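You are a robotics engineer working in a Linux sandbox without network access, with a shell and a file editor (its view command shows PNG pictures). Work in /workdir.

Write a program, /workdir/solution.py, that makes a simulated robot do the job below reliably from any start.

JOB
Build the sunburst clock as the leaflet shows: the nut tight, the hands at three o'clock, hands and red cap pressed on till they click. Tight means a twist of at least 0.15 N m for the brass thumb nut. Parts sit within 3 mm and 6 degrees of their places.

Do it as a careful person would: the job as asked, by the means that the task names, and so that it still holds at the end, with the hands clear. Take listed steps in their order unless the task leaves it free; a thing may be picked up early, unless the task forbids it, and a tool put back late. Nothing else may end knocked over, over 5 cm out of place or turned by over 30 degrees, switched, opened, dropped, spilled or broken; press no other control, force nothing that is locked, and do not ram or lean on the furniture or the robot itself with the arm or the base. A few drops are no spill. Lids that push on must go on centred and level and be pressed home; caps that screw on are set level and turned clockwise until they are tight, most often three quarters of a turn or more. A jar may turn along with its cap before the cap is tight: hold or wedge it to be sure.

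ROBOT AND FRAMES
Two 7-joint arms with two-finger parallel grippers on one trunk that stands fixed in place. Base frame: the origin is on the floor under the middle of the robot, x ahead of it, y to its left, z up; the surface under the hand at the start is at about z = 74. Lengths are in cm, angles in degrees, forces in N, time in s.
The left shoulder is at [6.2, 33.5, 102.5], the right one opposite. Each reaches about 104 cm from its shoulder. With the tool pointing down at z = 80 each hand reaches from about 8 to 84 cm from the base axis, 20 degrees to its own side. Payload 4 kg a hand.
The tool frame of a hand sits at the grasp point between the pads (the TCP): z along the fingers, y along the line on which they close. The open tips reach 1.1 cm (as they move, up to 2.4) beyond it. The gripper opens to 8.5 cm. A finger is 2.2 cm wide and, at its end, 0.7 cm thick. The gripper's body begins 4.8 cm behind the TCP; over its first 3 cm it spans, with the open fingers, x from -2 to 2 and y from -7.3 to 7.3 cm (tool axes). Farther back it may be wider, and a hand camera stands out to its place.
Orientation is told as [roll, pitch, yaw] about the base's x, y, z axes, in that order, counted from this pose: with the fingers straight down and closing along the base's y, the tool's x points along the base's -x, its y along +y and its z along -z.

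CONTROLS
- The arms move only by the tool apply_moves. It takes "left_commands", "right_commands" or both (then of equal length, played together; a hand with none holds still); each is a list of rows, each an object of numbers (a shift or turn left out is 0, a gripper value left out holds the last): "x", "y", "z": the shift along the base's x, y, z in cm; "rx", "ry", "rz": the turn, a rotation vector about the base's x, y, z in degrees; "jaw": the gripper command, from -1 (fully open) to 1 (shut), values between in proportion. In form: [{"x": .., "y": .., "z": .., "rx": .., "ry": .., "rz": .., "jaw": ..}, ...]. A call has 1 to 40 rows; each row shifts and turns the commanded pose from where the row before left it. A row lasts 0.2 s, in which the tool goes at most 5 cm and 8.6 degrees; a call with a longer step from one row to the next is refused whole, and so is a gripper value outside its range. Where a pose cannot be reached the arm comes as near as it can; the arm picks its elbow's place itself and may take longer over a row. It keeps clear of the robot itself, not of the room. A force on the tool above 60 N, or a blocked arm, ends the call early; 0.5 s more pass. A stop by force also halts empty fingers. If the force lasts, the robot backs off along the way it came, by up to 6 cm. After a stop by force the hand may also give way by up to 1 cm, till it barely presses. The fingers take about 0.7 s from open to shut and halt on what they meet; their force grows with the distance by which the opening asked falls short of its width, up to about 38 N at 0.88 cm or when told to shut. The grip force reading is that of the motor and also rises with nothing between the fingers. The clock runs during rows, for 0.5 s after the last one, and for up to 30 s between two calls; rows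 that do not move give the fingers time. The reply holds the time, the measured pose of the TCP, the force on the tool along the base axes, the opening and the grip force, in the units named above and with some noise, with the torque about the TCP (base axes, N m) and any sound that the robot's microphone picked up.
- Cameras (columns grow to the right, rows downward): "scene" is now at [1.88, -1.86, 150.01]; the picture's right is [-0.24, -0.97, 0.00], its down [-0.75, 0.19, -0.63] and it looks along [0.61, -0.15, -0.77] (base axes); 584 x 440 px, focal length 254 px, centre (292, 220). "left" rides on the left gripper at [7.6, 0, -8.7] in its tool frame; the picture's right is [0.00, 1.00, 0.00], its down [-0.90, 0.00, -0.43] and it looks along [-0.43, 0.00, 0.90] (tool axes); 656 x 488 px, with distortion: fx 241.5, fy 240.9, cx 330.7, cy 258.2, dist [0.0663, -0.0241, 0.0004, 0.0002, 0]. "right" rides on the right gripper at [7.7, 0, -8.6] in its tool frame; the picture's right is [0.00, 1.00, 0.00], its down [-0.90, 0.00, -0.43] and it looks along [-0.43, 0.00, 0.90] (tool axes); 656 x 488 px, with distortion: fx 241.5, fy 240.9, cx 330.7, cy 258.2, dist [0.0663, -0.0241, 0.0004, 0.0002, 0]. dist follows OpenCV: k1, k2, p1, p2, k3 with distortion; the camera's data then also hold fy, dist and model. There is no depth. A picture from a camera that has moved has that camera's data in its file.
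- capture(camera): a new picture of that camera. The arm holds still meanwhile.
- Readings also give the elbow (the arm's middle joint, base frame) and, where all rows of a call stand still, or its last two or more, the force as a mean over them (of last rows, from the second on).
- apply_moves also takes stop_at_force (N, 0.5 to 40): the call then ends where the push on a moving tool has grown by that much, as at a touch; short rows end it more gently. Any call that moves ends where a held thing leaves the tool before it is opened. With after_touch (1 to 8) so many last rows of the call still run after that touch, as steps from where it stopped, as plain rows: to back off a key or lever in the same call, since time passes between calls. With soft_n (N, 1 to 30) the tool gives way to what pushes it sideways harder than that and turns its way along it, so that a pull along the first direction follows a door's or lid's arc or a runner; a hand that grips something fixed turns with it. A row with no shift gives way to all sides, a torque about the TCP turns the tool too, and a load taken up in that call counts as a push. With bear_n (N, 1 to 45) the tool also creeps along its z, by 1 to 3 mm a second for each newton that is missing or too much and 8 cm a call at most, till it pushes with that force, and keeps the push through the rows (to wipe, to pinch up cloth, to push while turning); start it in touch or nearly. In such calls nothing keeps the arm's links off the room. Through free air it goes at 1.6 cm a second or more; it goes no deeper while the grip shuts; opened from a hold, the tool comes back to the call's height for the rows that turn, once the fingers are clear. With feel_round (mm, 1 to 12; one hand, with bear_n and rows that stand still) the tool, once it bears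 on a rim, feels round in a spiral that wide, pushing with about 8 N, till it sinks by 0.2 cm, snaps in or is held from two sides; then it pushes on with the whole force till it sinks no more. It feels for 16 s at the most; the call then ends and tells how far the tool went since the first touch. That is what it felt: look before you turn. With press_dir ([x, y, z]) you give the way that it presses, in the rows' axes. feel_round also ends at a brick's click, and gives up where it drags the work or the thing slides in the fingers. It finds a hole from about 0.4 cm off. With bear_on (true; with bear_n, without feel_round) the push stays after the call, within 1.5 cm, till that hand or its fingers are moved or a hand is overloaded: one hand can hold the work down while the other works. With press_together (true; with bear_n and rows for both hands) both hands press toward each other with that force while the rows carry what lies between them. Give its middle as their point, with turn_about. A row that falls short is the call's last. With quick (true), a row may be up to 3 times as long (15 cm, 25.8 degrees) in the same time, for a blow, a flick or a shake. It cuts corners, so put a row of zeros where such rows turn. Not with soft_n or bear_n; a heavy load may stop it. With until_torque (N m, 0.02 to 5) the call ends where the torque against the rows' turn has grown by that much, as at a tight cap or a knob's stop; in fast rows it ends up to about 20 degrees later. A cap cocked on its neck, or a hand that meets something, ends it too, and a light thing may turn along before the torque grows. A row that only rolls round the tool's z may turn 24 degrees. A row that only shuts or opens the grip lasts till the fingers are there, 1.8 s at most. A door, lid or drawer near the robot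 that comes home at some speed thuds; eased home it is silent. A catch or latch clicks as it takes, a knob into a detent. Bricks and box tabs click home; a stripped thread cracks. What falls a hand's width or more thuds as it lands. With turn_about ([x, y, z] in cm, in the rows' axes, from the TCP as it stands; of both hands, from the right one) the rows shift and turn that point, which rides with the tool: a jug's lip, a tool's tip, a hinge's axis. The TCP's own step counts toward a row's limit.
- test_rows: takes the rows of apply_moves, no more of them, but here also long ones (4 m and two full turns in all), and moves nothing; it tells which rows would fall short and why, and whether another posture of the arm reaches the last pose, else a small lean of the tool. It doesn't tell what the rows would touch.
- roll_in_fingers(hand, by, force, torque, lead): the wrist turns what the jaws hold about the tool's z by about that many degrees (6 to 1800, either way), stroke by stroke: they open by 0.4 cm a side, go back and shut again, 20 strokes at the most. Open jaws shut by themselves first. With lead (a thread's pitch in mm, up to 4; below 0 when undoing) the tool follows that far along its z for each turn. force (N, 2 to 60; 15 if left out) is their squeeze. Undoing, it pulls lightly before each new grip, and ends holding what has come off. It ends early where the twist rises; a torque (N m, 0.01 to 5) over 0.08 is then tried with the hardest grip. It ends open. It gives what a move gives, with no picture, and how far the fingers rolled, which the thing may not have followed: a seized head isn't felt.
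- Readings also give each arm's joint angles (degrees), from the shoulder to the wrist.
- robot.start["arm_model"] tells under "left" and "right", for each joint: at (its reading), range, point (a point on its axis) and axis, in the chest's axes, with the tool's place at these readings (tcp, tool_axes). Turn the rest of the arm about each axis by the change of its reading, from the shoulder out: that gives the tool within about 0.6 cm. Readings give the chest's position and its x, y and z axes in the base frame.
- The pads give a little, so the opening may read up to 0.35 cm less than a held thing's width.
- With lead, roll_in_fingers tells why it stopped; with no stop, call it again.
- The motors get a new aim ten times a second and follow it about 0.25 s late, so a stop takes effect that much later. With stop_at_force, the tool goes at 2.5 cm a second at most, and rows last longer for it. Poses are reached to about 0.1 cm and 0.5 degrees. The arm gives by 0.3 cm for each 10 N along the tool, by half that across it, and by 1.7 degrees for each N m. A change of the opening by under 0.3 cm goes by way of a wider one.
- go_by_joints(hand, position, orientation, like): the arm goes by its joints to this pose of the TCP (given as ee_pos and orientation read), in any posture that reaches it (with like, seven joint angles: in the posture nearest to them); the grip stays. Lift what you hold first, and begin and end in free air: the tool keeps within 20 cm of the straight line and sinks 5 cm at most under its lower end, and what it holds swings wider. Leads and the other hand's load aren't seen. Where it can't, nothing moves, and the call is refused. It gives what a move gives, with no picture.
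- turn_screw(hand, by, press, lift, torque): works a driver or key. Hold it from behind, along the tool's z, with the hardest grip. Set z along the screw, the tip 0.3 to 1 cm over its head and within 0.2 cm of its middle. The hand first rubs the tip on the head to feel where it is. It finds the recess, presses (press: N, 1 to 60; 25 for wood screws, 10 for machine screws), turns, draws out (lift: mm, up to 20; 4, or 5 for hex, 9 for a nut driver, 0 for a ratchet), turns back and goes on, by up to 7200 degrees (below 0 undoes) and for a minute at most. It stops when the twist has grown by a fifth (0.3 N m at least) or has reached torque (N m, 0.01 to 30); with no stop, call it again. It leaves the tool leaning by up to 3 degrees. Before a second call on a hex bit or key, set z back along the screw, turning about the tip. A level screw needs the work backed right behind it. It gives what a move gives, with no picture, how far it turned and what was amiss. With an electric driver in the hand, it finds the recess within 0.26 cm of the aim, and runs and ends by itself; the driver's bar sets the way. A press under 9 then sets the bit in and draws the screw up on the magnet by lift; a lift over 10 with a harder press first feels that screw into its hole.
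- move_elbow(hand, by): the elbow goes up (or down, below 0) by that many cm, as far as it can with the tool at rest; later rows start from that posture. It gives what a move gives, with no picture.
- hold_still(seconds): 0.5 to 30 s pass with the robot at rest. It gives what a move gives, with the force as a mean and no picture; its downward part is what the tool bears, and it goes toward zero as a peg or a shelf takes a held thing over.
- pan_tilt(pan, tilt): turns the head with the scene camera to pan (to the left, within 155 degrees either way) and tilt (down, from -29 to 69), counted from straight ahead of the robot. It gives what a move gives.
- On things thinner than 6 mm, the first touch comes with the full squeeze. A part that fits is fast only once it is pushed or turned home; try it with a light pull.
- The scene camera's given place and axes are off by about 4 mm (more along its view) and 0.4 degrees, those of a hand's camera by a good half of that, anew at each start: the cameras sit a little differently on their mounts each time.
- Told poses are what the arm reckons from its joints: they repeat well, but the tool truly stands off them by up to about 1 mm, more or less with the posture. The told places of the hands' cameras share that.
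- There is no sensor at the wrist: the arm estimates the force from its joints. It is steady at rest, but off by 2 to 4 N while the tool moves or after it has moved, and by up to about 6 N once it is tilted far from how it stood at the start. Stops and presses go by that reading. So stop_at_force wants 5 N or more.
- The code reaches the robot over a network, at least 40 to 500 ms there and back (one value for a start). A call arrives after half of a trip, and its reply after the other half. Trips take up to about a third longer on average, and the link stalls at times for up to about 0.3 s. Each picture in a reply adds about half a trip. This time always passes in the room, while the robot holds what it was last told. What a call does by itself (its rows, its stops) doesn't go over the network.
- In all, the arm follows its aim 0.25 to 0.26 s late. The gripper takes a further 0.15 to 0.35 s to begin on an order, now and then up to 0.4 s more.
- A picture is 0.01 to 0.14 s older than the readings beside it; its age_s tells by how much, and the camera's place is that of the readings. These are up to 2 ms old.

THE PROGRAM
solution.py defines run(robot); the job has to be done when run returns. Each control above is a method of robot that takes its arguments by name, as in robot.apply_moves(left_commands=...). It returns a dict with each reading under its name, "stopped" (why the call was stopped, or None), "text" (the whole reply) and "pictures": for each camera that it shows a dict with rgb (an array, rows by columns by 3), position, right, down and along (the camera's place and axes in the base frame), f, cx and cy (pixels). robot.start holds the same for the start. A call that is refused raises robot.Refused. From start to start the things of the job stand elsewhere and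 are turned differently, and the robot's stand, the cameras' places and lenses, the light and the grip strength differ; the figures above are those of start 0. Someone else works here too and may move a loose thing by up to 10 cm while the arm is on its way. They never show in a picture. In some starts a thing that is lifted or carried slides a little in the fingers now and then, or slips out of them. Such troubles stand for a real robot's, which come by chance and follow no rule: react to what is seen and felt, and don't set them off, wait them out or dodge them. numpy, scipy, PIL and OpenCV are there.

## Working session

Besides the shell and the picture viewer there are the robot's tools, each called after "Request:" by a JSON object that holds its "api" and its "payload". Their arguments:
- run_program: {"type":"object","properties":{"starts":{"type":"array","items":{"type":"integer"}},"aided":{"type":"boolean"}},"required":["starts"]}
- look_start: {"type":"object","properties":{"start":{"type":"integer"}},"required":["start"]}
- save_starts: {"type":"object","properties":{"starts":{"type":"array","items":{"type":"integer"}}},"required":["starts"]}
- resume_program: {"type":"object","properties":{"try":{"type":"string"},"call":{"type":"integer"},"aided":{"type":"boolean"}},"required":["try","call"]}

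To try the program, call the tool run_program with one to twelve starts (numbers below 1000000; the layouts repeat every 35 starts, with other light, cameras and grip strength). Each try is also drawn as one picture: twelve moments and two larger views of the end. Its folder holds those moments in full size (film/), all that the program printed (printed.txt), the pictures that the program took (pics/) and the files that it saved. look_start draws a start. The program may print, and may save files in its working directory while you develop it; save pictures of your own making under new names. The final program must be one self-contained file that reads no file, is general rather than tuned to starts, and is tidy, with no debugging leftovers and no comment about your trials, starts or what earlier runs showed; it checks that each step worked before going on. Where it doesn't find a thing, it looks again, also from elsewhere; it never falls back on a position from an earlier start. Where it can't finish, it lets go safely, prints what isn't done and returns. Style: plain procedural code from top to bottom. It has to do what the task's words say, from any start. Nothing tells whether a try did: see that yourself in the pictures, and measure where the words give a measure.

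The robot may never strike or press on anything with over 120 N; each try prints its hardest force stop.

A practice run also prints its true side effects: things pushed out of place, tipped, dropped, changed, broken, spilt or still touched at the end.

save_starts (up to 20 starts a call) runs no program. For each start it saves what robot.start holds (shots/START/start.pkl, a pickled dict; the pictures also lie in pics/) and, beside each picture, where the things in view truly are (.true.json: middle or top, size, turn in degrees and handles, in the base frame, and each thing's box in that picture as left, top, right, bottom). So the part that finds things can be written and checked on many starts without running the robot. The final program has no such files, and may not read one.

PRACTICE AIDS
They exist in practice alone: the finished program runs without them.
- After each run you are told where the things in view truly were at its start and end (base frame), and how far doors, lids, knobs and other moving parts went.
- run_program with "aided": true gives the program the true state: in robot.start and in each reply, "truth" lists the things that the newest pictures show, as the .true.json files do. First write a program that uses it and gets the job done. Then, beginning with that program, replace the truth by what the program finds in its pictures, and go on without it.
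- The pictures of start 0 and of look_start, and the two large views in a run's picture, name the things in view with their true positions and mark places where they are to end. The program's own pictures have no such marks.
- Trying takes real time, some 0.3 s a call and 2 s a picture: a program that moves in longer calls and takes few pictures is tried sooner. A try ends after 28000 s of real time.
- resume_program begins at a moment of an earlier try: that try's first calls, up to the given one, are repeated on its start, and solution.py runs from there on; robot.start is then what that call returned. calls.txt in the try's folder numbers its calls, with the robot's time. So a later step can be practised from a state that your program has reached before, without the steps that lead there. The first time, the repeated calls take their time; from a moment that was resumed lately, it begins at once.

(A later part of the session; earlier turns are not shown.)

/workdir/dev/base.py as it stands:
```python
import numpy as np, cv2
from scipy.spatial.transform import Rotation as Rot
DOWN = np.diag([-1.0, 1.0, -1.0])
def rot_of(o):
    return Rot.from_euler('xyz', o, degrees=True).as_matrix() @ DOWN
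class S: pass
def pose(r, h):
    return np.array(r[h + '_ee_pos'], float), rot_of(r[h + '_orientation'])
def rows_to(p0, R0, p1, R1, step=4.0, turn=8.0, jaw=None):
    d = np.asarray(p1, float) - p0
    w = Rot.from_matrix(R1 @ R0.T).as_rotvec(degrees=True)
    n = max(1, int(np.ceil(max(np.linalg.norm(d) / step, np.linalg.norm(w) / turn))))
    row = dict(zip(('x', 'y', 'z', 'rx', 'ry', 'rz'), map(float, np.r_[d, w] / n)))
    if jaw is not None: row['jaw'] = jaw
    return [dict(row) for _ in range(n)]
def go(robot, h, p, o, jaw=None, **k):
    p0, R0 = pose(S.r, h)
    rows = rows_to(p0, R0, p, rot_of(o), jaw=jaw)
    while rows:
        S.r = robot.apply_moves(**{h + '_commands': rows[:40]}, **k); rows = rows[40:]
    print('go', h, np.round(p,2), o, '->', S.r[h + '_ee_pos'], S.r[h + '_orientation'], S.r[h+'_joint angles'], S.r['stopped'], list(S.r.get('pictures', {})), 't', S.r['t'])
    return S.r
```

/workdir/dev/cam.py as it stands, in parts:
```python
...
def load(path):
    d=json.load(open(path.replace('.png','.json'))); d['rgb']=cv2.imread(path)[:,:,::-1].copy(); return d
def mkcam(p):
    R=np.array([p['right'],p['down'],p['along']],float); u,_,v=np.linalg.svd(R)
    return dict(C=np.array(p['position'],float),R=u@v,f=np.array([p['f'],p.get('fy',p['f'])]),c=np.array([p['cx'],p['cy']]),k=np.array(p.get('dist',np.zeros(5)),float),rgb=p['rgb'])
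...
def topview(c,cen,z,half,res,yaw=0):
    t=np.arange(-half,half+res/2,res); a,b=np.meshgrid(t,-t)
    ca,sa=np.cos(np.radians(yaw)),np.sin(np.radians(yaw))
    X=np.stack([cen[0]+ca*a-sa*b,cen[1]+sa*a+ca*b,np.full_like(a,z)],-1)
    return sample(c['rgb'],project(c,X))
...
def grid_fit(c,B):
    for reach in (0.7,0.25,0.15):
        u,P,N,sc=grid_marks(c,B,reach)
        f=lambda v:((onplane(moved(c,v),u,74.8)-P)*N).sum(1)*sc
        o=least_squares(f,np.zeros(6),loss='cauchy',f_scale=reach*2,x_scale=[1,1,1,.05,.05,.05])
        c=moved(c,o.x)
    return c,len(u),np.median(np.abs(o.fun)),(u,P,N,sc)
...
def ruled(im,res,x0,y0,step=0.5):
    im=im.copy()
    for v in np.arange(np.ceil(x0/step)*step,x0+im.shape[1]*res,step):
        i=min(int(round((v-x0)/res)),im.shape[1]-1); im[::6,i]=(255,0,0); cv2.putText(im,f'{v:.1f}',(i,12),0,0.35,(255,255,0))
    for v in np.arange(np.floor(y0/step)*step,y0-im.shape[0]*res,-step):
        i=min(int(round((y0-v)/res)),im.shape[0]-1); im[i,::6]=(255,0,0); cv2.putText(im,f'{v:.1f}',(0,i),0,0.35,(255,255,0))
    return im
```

View /workdir/dev/a.png

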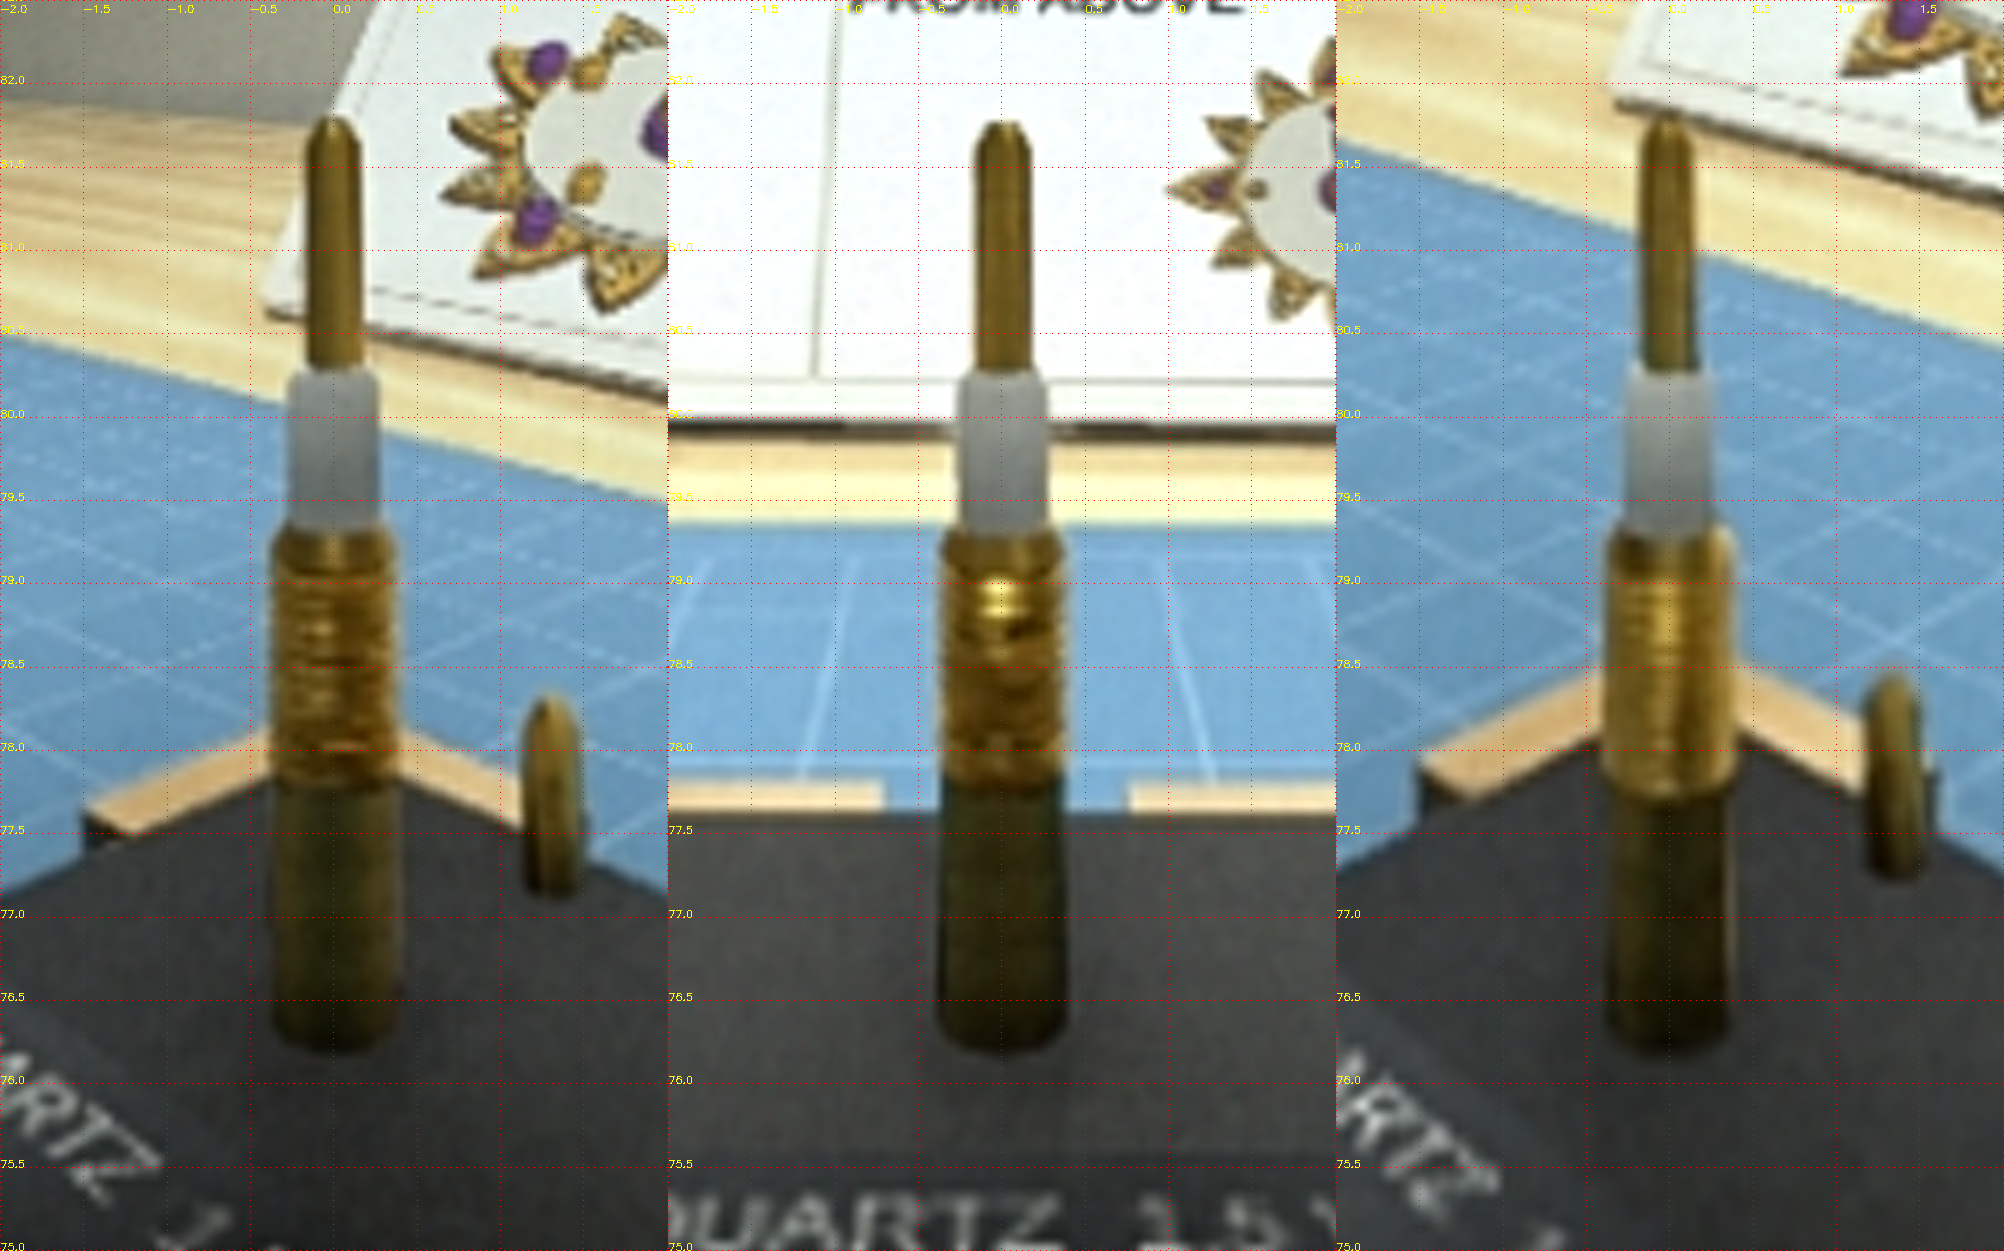

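View /workdir/dev/b.png

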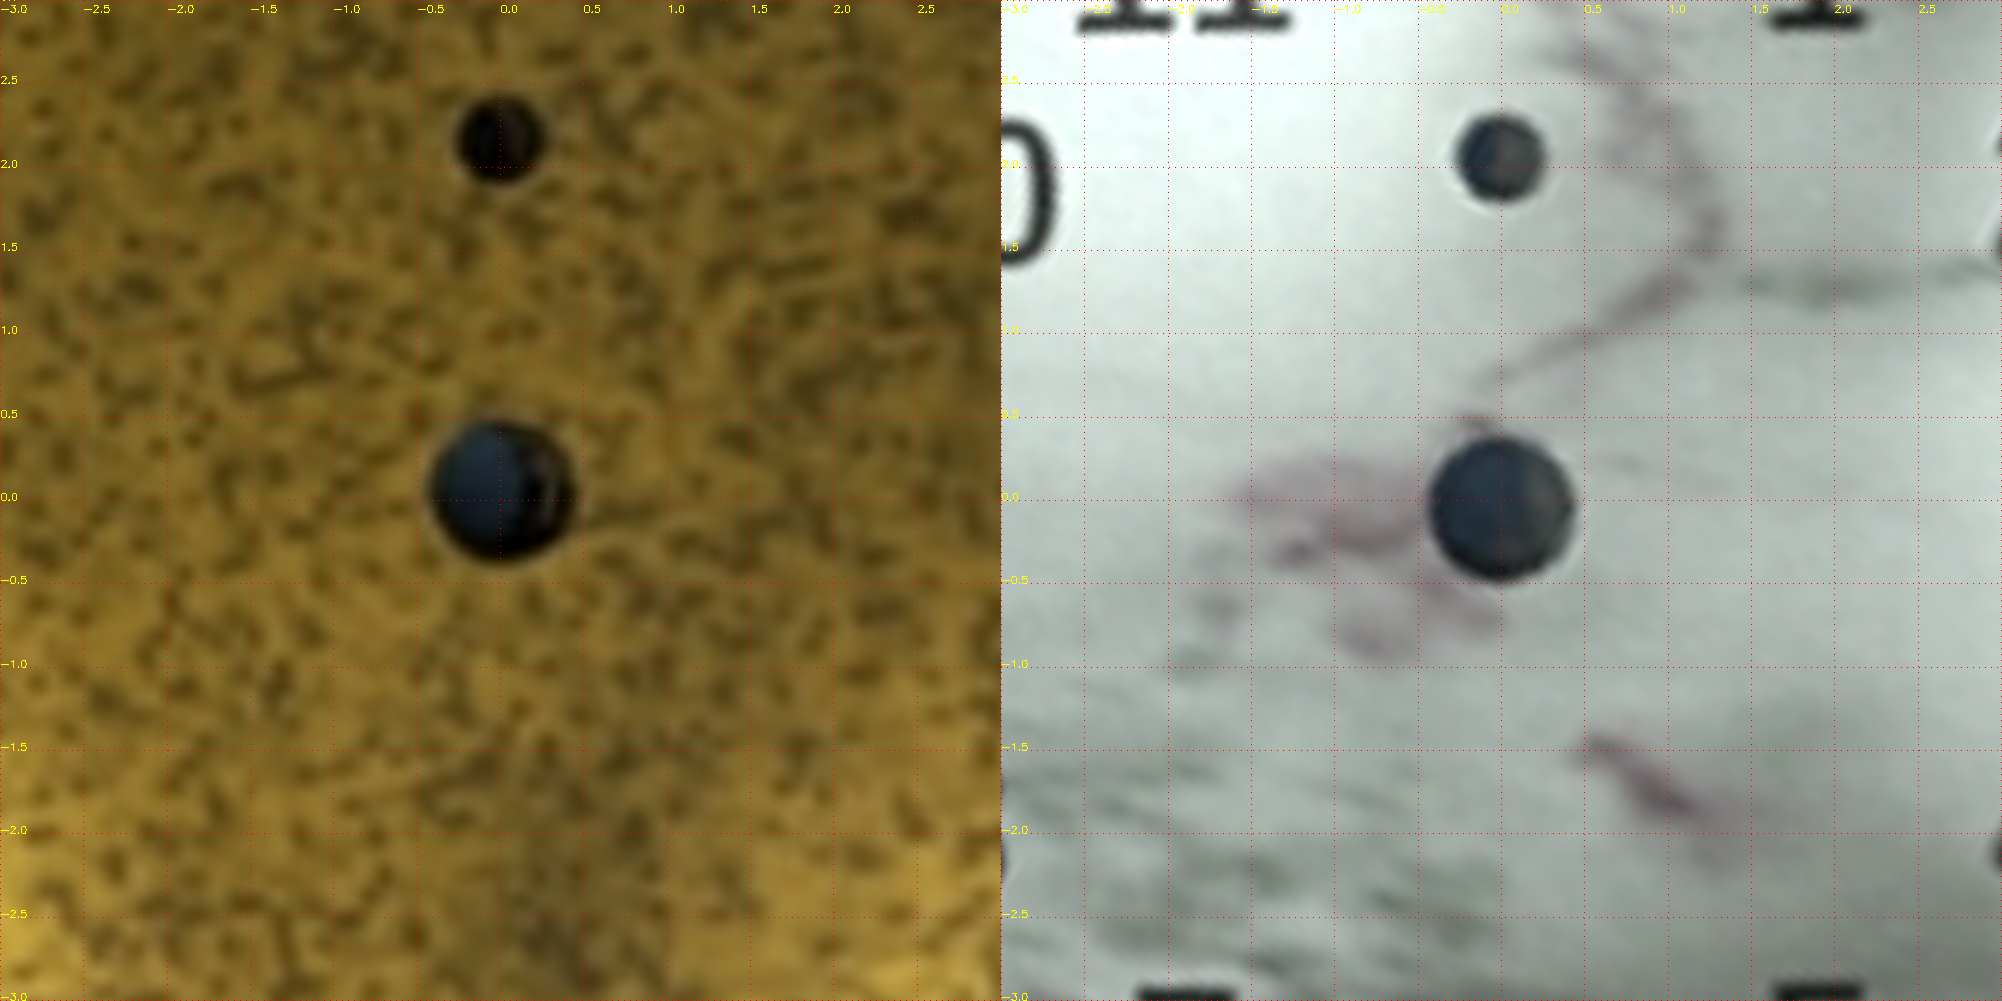

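```bash
cd /workdir; cat > dev/t4.py <<'E'
import sys,pickle,time; sys.path.insert(0,'dev')
from cam import *
B=[60.5,40,-np.pi/2]; ims=[]
P='runs/004_start3/pics/'
d=grid_fit(mkcam(load(P+'026_left.png')),B)[0]
a=ruled(topview(d,[62.8,61.2],75.3,12,0.02,9),0.02,-12,12,1.0)
d=grid_fit(mkcam(load(P+'036_left.png')),B)[0]
b=ruled(topview(d,[65.8,20.7],75.3,7.2,0.012,29),0.012,-7.2,7.2,1.0)
cv2.imwrite('dev/a.png',np.hstack([a,b])[:,:,::-1])
E
python3 dev/t4.py
cat dev/base.py > solution.py; cat >> solution.py <<'E'
import pickle
LOG=[]
def cap(robot, h, tag):
    r = robot.capture(camera=h)
    LOG.append(dict(tag=tag, pic=r['pictures'][h], p=S.r[h+'_ee_pos'], o=S.r[h+'_orientation'], j=S.r[h+'_joint angles'], w=S.r[h+'_grip_width']))
    print(tag,r['pictures'][h]['position'],r['pictures'][h]['along'],[(t['name'],t['centre'],t['yaw'],t['tilt']) for t in r['truth'] if t['name'] in ('gold sunburst','marble clock face')])
def mv(robot,rows,**k):
    S.r=robot.apply_moves(left_commands=rows,**k); r=S.r
    print('mv',rows[0],len(rows),r['left_ee_pos'],r['left_orientation'],r['left_force'],r['left_moment'],r['left_grip_width'],r['left_gripper_force'],r['stopped'],r['t'])
def run(robot):
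    S.r = robot.start
    h='left'
    go(robot,h,[55,40,86],[0,0,0])
    for i in range(3): mv(robot,[{}])
    for i in range(5): mv(robot,[{'x':0.02}])
    for i in range(5): mv(robot,[{'x':-0.02}])
    for i in range(4): mv(robot,[{'y':0.1}])
    for i in range(4): mv(robot,[{'z':-0.5}])
    for i in range(3): mv(robot,[{'rx':0.2}])
    for i in range(2): mv(robot,[{'z':2}]); mv(robot,[{'z':-2}])
    for i in range(2): mv(robot,[{'z':2},{},{}]); mv(robot,[{'z':-2},{},{}])
    for i in range(2): mv(robot,[{'z':-0.1}]*20); mv(robot,[{'z':0.1}]*20)
    for name,cen,yaw,rad in (('sun',[62.8,61.2],9,8.0),('face',[65.8,20.65],29,5.4)):
        a=np.radians(yaw+180); s=np.array([cen[0]+rad*np.cos(a),cen[1]+rad*np.sin(a),0])
        for gy in (yaw,yaw-90,yaw-180):
            go(robot,h,s+[0,0,82],[0,0,gy],jaw=0.3)
            go(robot,h,s+[0,0,77.85],[0,0,gy]); cap(robot,h,name+' before')
            mv(robot,[{'jaw':1}]); cap(robot,h,name+' gripped')
            mv(robot,[{'z':0.5}]*6); cap(robot,h,name+' lifted')
            r=robot.hold_still(seconds=5); print(r['left_force'],r['left_moment']); cap(robot,h,name+' lifted later')
            mv(robot,[{'z':-0.5}]*6); mv(robot,[{'jaw':0.3}]); cap(robot,h,name+' released')
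            go(robot,h,s+[0,0,82],[0,0,gy])
        go(robot,h,s+[0,0,86],[0,0,yaw-90]); go(robot,h,s+[0,0,86],[0,0,0])
    pickle.dump(LOG,open('log.pkl','wb'))
E
```

```text
(no output)
```

View /workdir/dev/a.png

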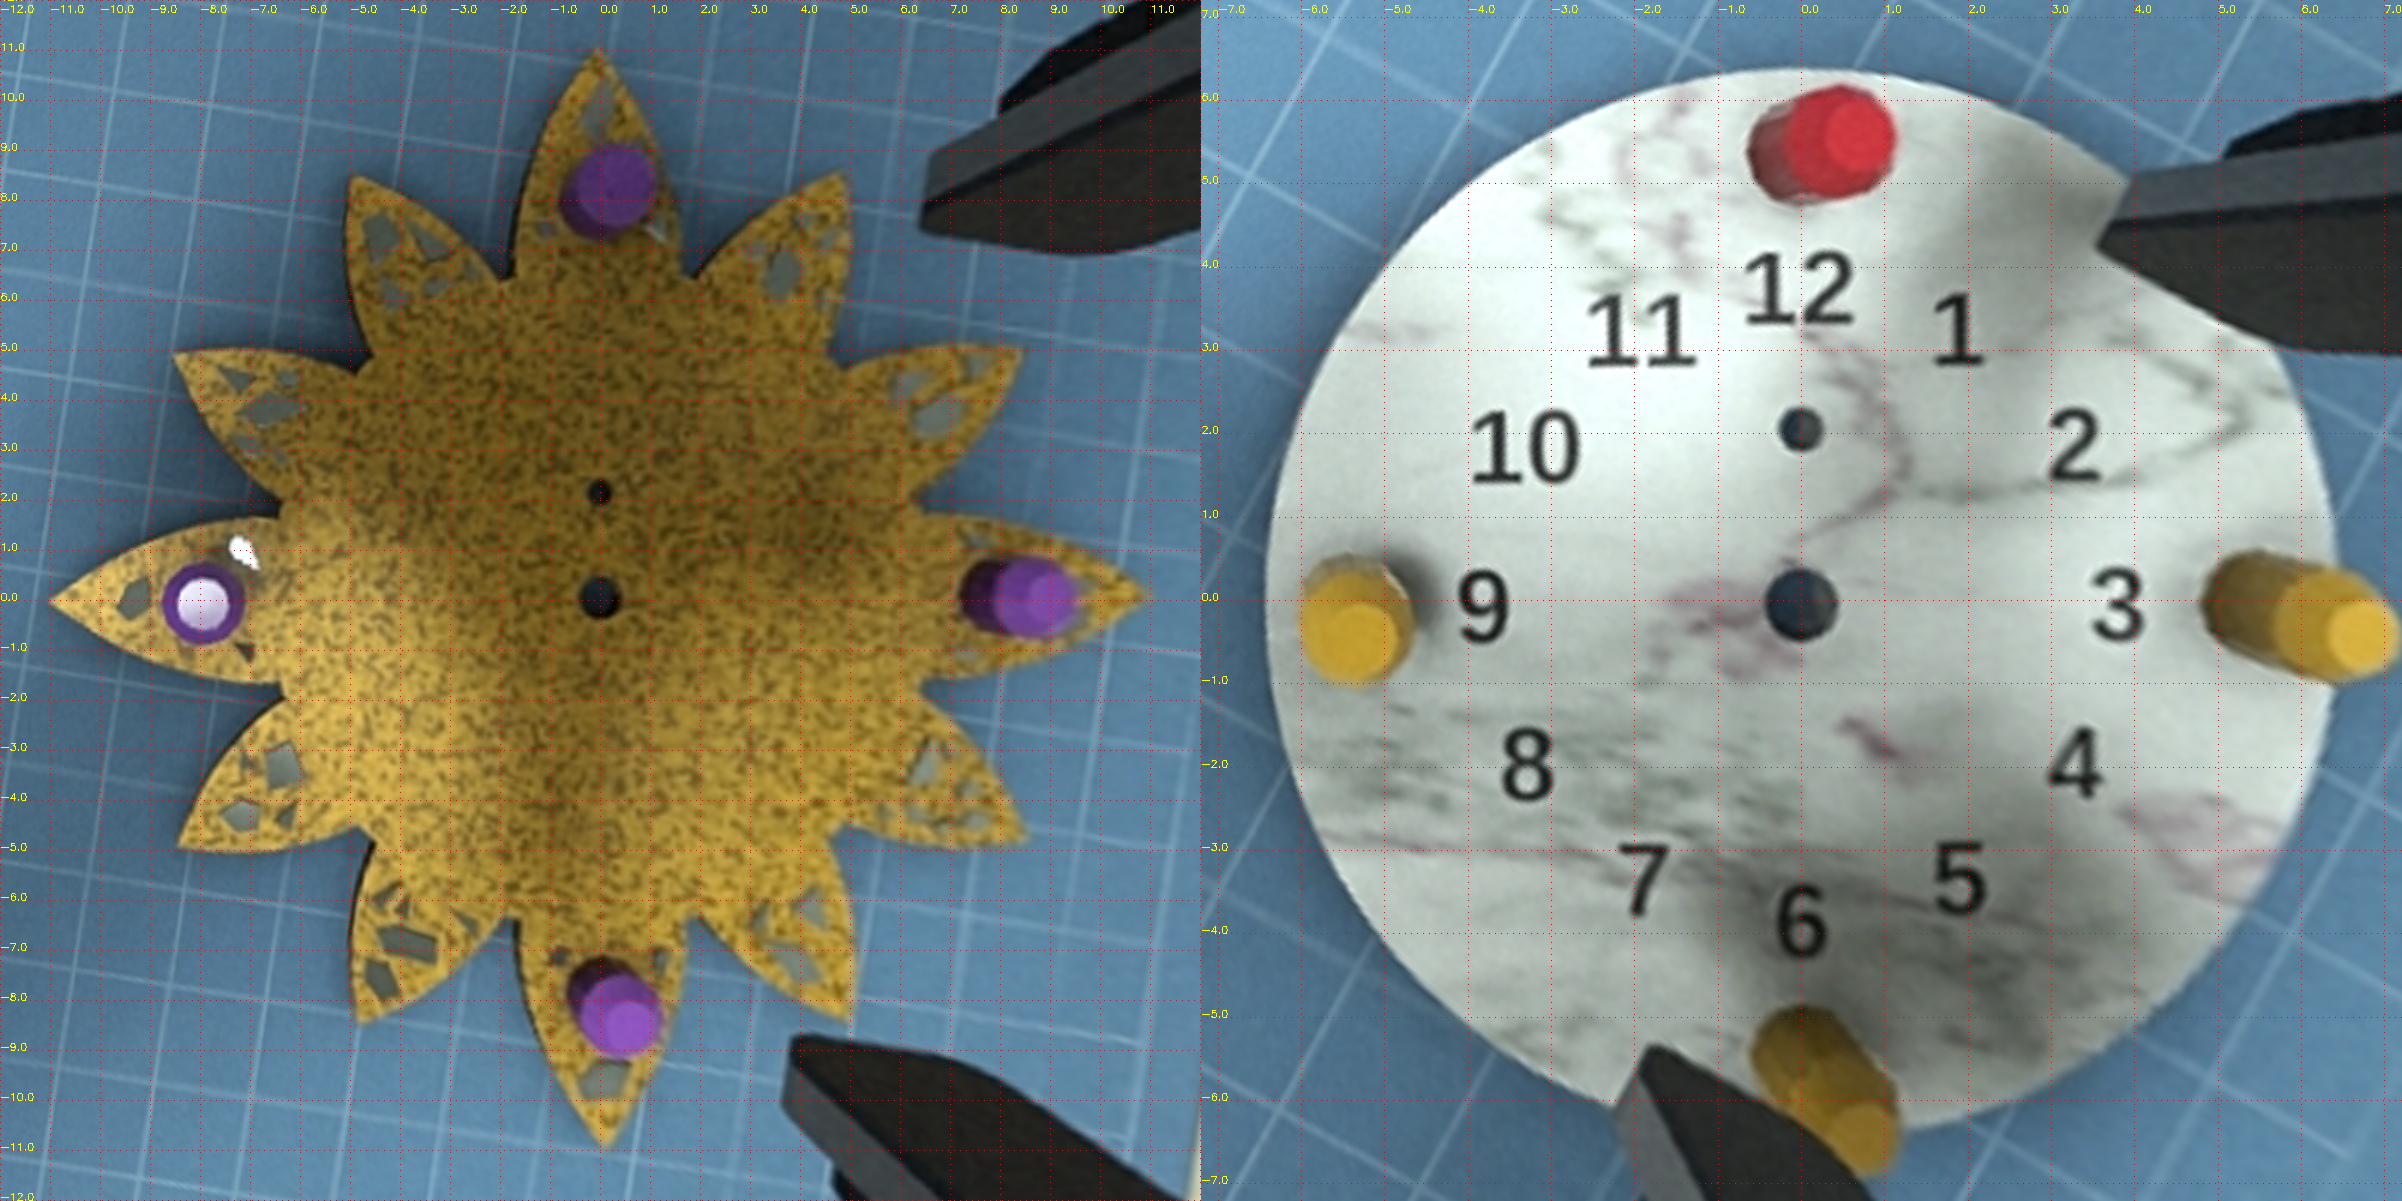

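Request:
{"api": "run_program", "payload": {"starts": [3], "aided": true}}

```text
start 3: the program ran to its end; ended at 212 s after 119 calls; force stops 0; side effects: none; picture: runs/006_start3/film.png
truly, at the start (base frame, cm): gold sunburst middle [62.8, 61.2, 75.7], turned 9.0 degrees; marble clock face middle [65.8, 20.7, 75.7], turned 29.0 degrees; purple spacer ring middle [75.7, 6.8, 75.2], turned 37.0 degrees; brass thumb nut middle [64.4, 8.3, 75.2], turned 150.0 degrees; short hour hand middle [45.9, 21.5, 75.2], turned 98.0 degrees; long minute hand middle [48.8, 14.6, 75.2], turned -4.0 degrees; red shaft cap middle [57.9, 2.7, 75.4], turned -172.0 degrees; clock movement middle [62.5, 40.0, 78.3], turned -90.0 degrees; blue project board middle [60.5, 40.0, 75.0], turned -90.0 degrees
truly, at the end (base frame, cm): gold sunburst middle [62.7, 61.2, 75.7], turned 9.0 degrees; marble clock face middle [65.8, 20.7, 75.7], turned 29.0 degrees; purple spacer ring middle [75.7, 6.8, 75.2], turned 37.0 degrees; brass thumb nut middle [64.4, 8.3, 75.2], turned 151.0 degrees; short hour hand middle [45.9, 21.5, 75.2], turned 98.0 degrees; long minute hand middle [48.8, 14.6, 75.2], turned -4.0 degrees; red shaft cap middle [57.9, 2.7, 75.4], turned -172.0 degrees; clock movement middle [62.5, 40.0, 78.3], turned -90.0 degrees; blue project board middle [60.5, 40.0, 75.0], turned -90.0 degrees; clock leaflet middle [93.4, 43.3, 87.3], turned -92.0 degrees
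9, 1.8, 3.4] [-0.15, -0.34, -0.05] 1.29 43.7 None 179.2
mv {'jaw': 0.3} 1 [61.1, 18.06, 77.83] [-0.1, 0.0, -60.8] [-2.0, 1.9, 2.4] [-0.2, -0.25, 0.02] 2.96 0.0 None 180.9
face released [57.44 24.69 86.64] [ 0.2088 -0.3775 -0.9022] [('gold sunburst', [62.7, 61.2, 75.7], 9.0, 0), ('marble clock face', [65.8, 20.7, 75.7], 29.0, 0)]
go left [61.08 18.03 82.  ] [0, 0, -61] -> [60.99, 18.05, 82.05] [0.0, -0.1, -61.3] [49.3, 79.8, 96.1, 78.7, -81.1, 97.9, -88.1] None [] t 182.9
go left [61.08 18.03 82.  ] [0, 0, -151] -> [61.17, 18.05, 82.02] [-0.1, 0.1, -150.7] [49.2, 77.3, 92.0, 78.3, -77.8, 94.4, 0.4] None [] t 186.4
go left [61.08 18.03 77.85] [0, 0, -151] -> [61.09, 18.0, 77.86] [0.0, 0.1, -151.1] [49.6, 80.7, 89.9, 80.0, -80.8, 91.4, 1.6] None [] t 187.8
face before [67.66 21.67 86.64] [-0.375  -0.2073 -0.9036] [('gold sunburst', [62.7, 61.2, 75.7], 9.0, 0), ('marble clock face', [65.8, 20.7, 75.7], 29.0, 0)]
mv {'jaw': 1} 1 [61.06, 18.0, 77.86] [0.0, 0.1, -151.1] [-0.4, 2.7, 0.4] [-0.21, -0.08, -0.07] 1.29 43.4 None 190.1
face gripped [67.67 21.67 86.65] [-0.3749 -0.2075 -0.9036] [('gold sunburst', [62.7, 61.2, 75.7], 9.0, 0), ('marble clock face', [65.8, 20.7, 75.7], 29.0, 0)]
mv {'z': 0.5} 6 [61.06, 18.08, 80.83] [0.0, 0.1, -151.1] [-1.9, 1.4, -0.1] [-0.17, -0.25, -0.05] 1.29 43.5 None 192.9
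face lifted [67.67 21.73 89.61] [-0.3753 -0.2075 -0.9034] [('gold sunburst', [62.7, 61.2, 75.7], 9.0, 0), ('marble clock face', [65.8, 20.7, 78.6], 29.0, 0)]
[-1.1, 1.5, 0.9] [-0.16, -0.19, -0.08]
face lifted later [67.67 21.73 89.6 ] [-0.3753 -0.2075 -0.9034] [('gold sunburst', [62.7, 61.2, 75.7], 9.0, 0), ('marble clock face', [65.8, 20.7, 78.6], 29.0, 0)]
mv {'z': -0.5} 6 [61.08, 17.99, 77.85] [0.0, 0.1, -151.1] [-0.5, 0.3, 1.8] [-0.01, -0.01, 0.01] 1.29 44.1 None 202.2
mv {'jaw': 0.3} 1 [61.09, 18.01, 77.85] [0.0, 0.1, -151.1] [-0.7, 0.1, 1.5] [0.05, -0.08, 0.05] 2.96 0.0 None 203.8
face released [67.66 21.71 86.65] [-0.3754 -0.2075 -0.9034] [('gold sunburst', [62.7, 61.2, 75.7], 9.0, 0), ('marble clock face', [65.8, 20.7, 75.7], 29.0, 0)]
go left [61.08 18.03 82.  ] [0, 0, -151] -> [61.02, 18.02, 82.05] [0.0, 0.1, -151.1] [49.5, 77.1, 91.8, 78.7, -77.7, 94.1, 1.0] None [] t 205.8
go left [61.08 18.03 86.  ] [0, 0, -61] -> [61.08, 17.98, 85.93] [0.1, 0.1, -60.7] [49.0, 74.7, 94.9, 76.2, -76.0, 98.2, -90.5] None [] t 209.1
go left [61.08 18.03 86.  ] [0, 0, 0] -> [61.1, 18.09, 86.03] [0.1, -0.2, -0.2] [48.8, 76.8, 98.5, 76.3, -79.0, 101.0, -150.2] None [] t 211.6
```

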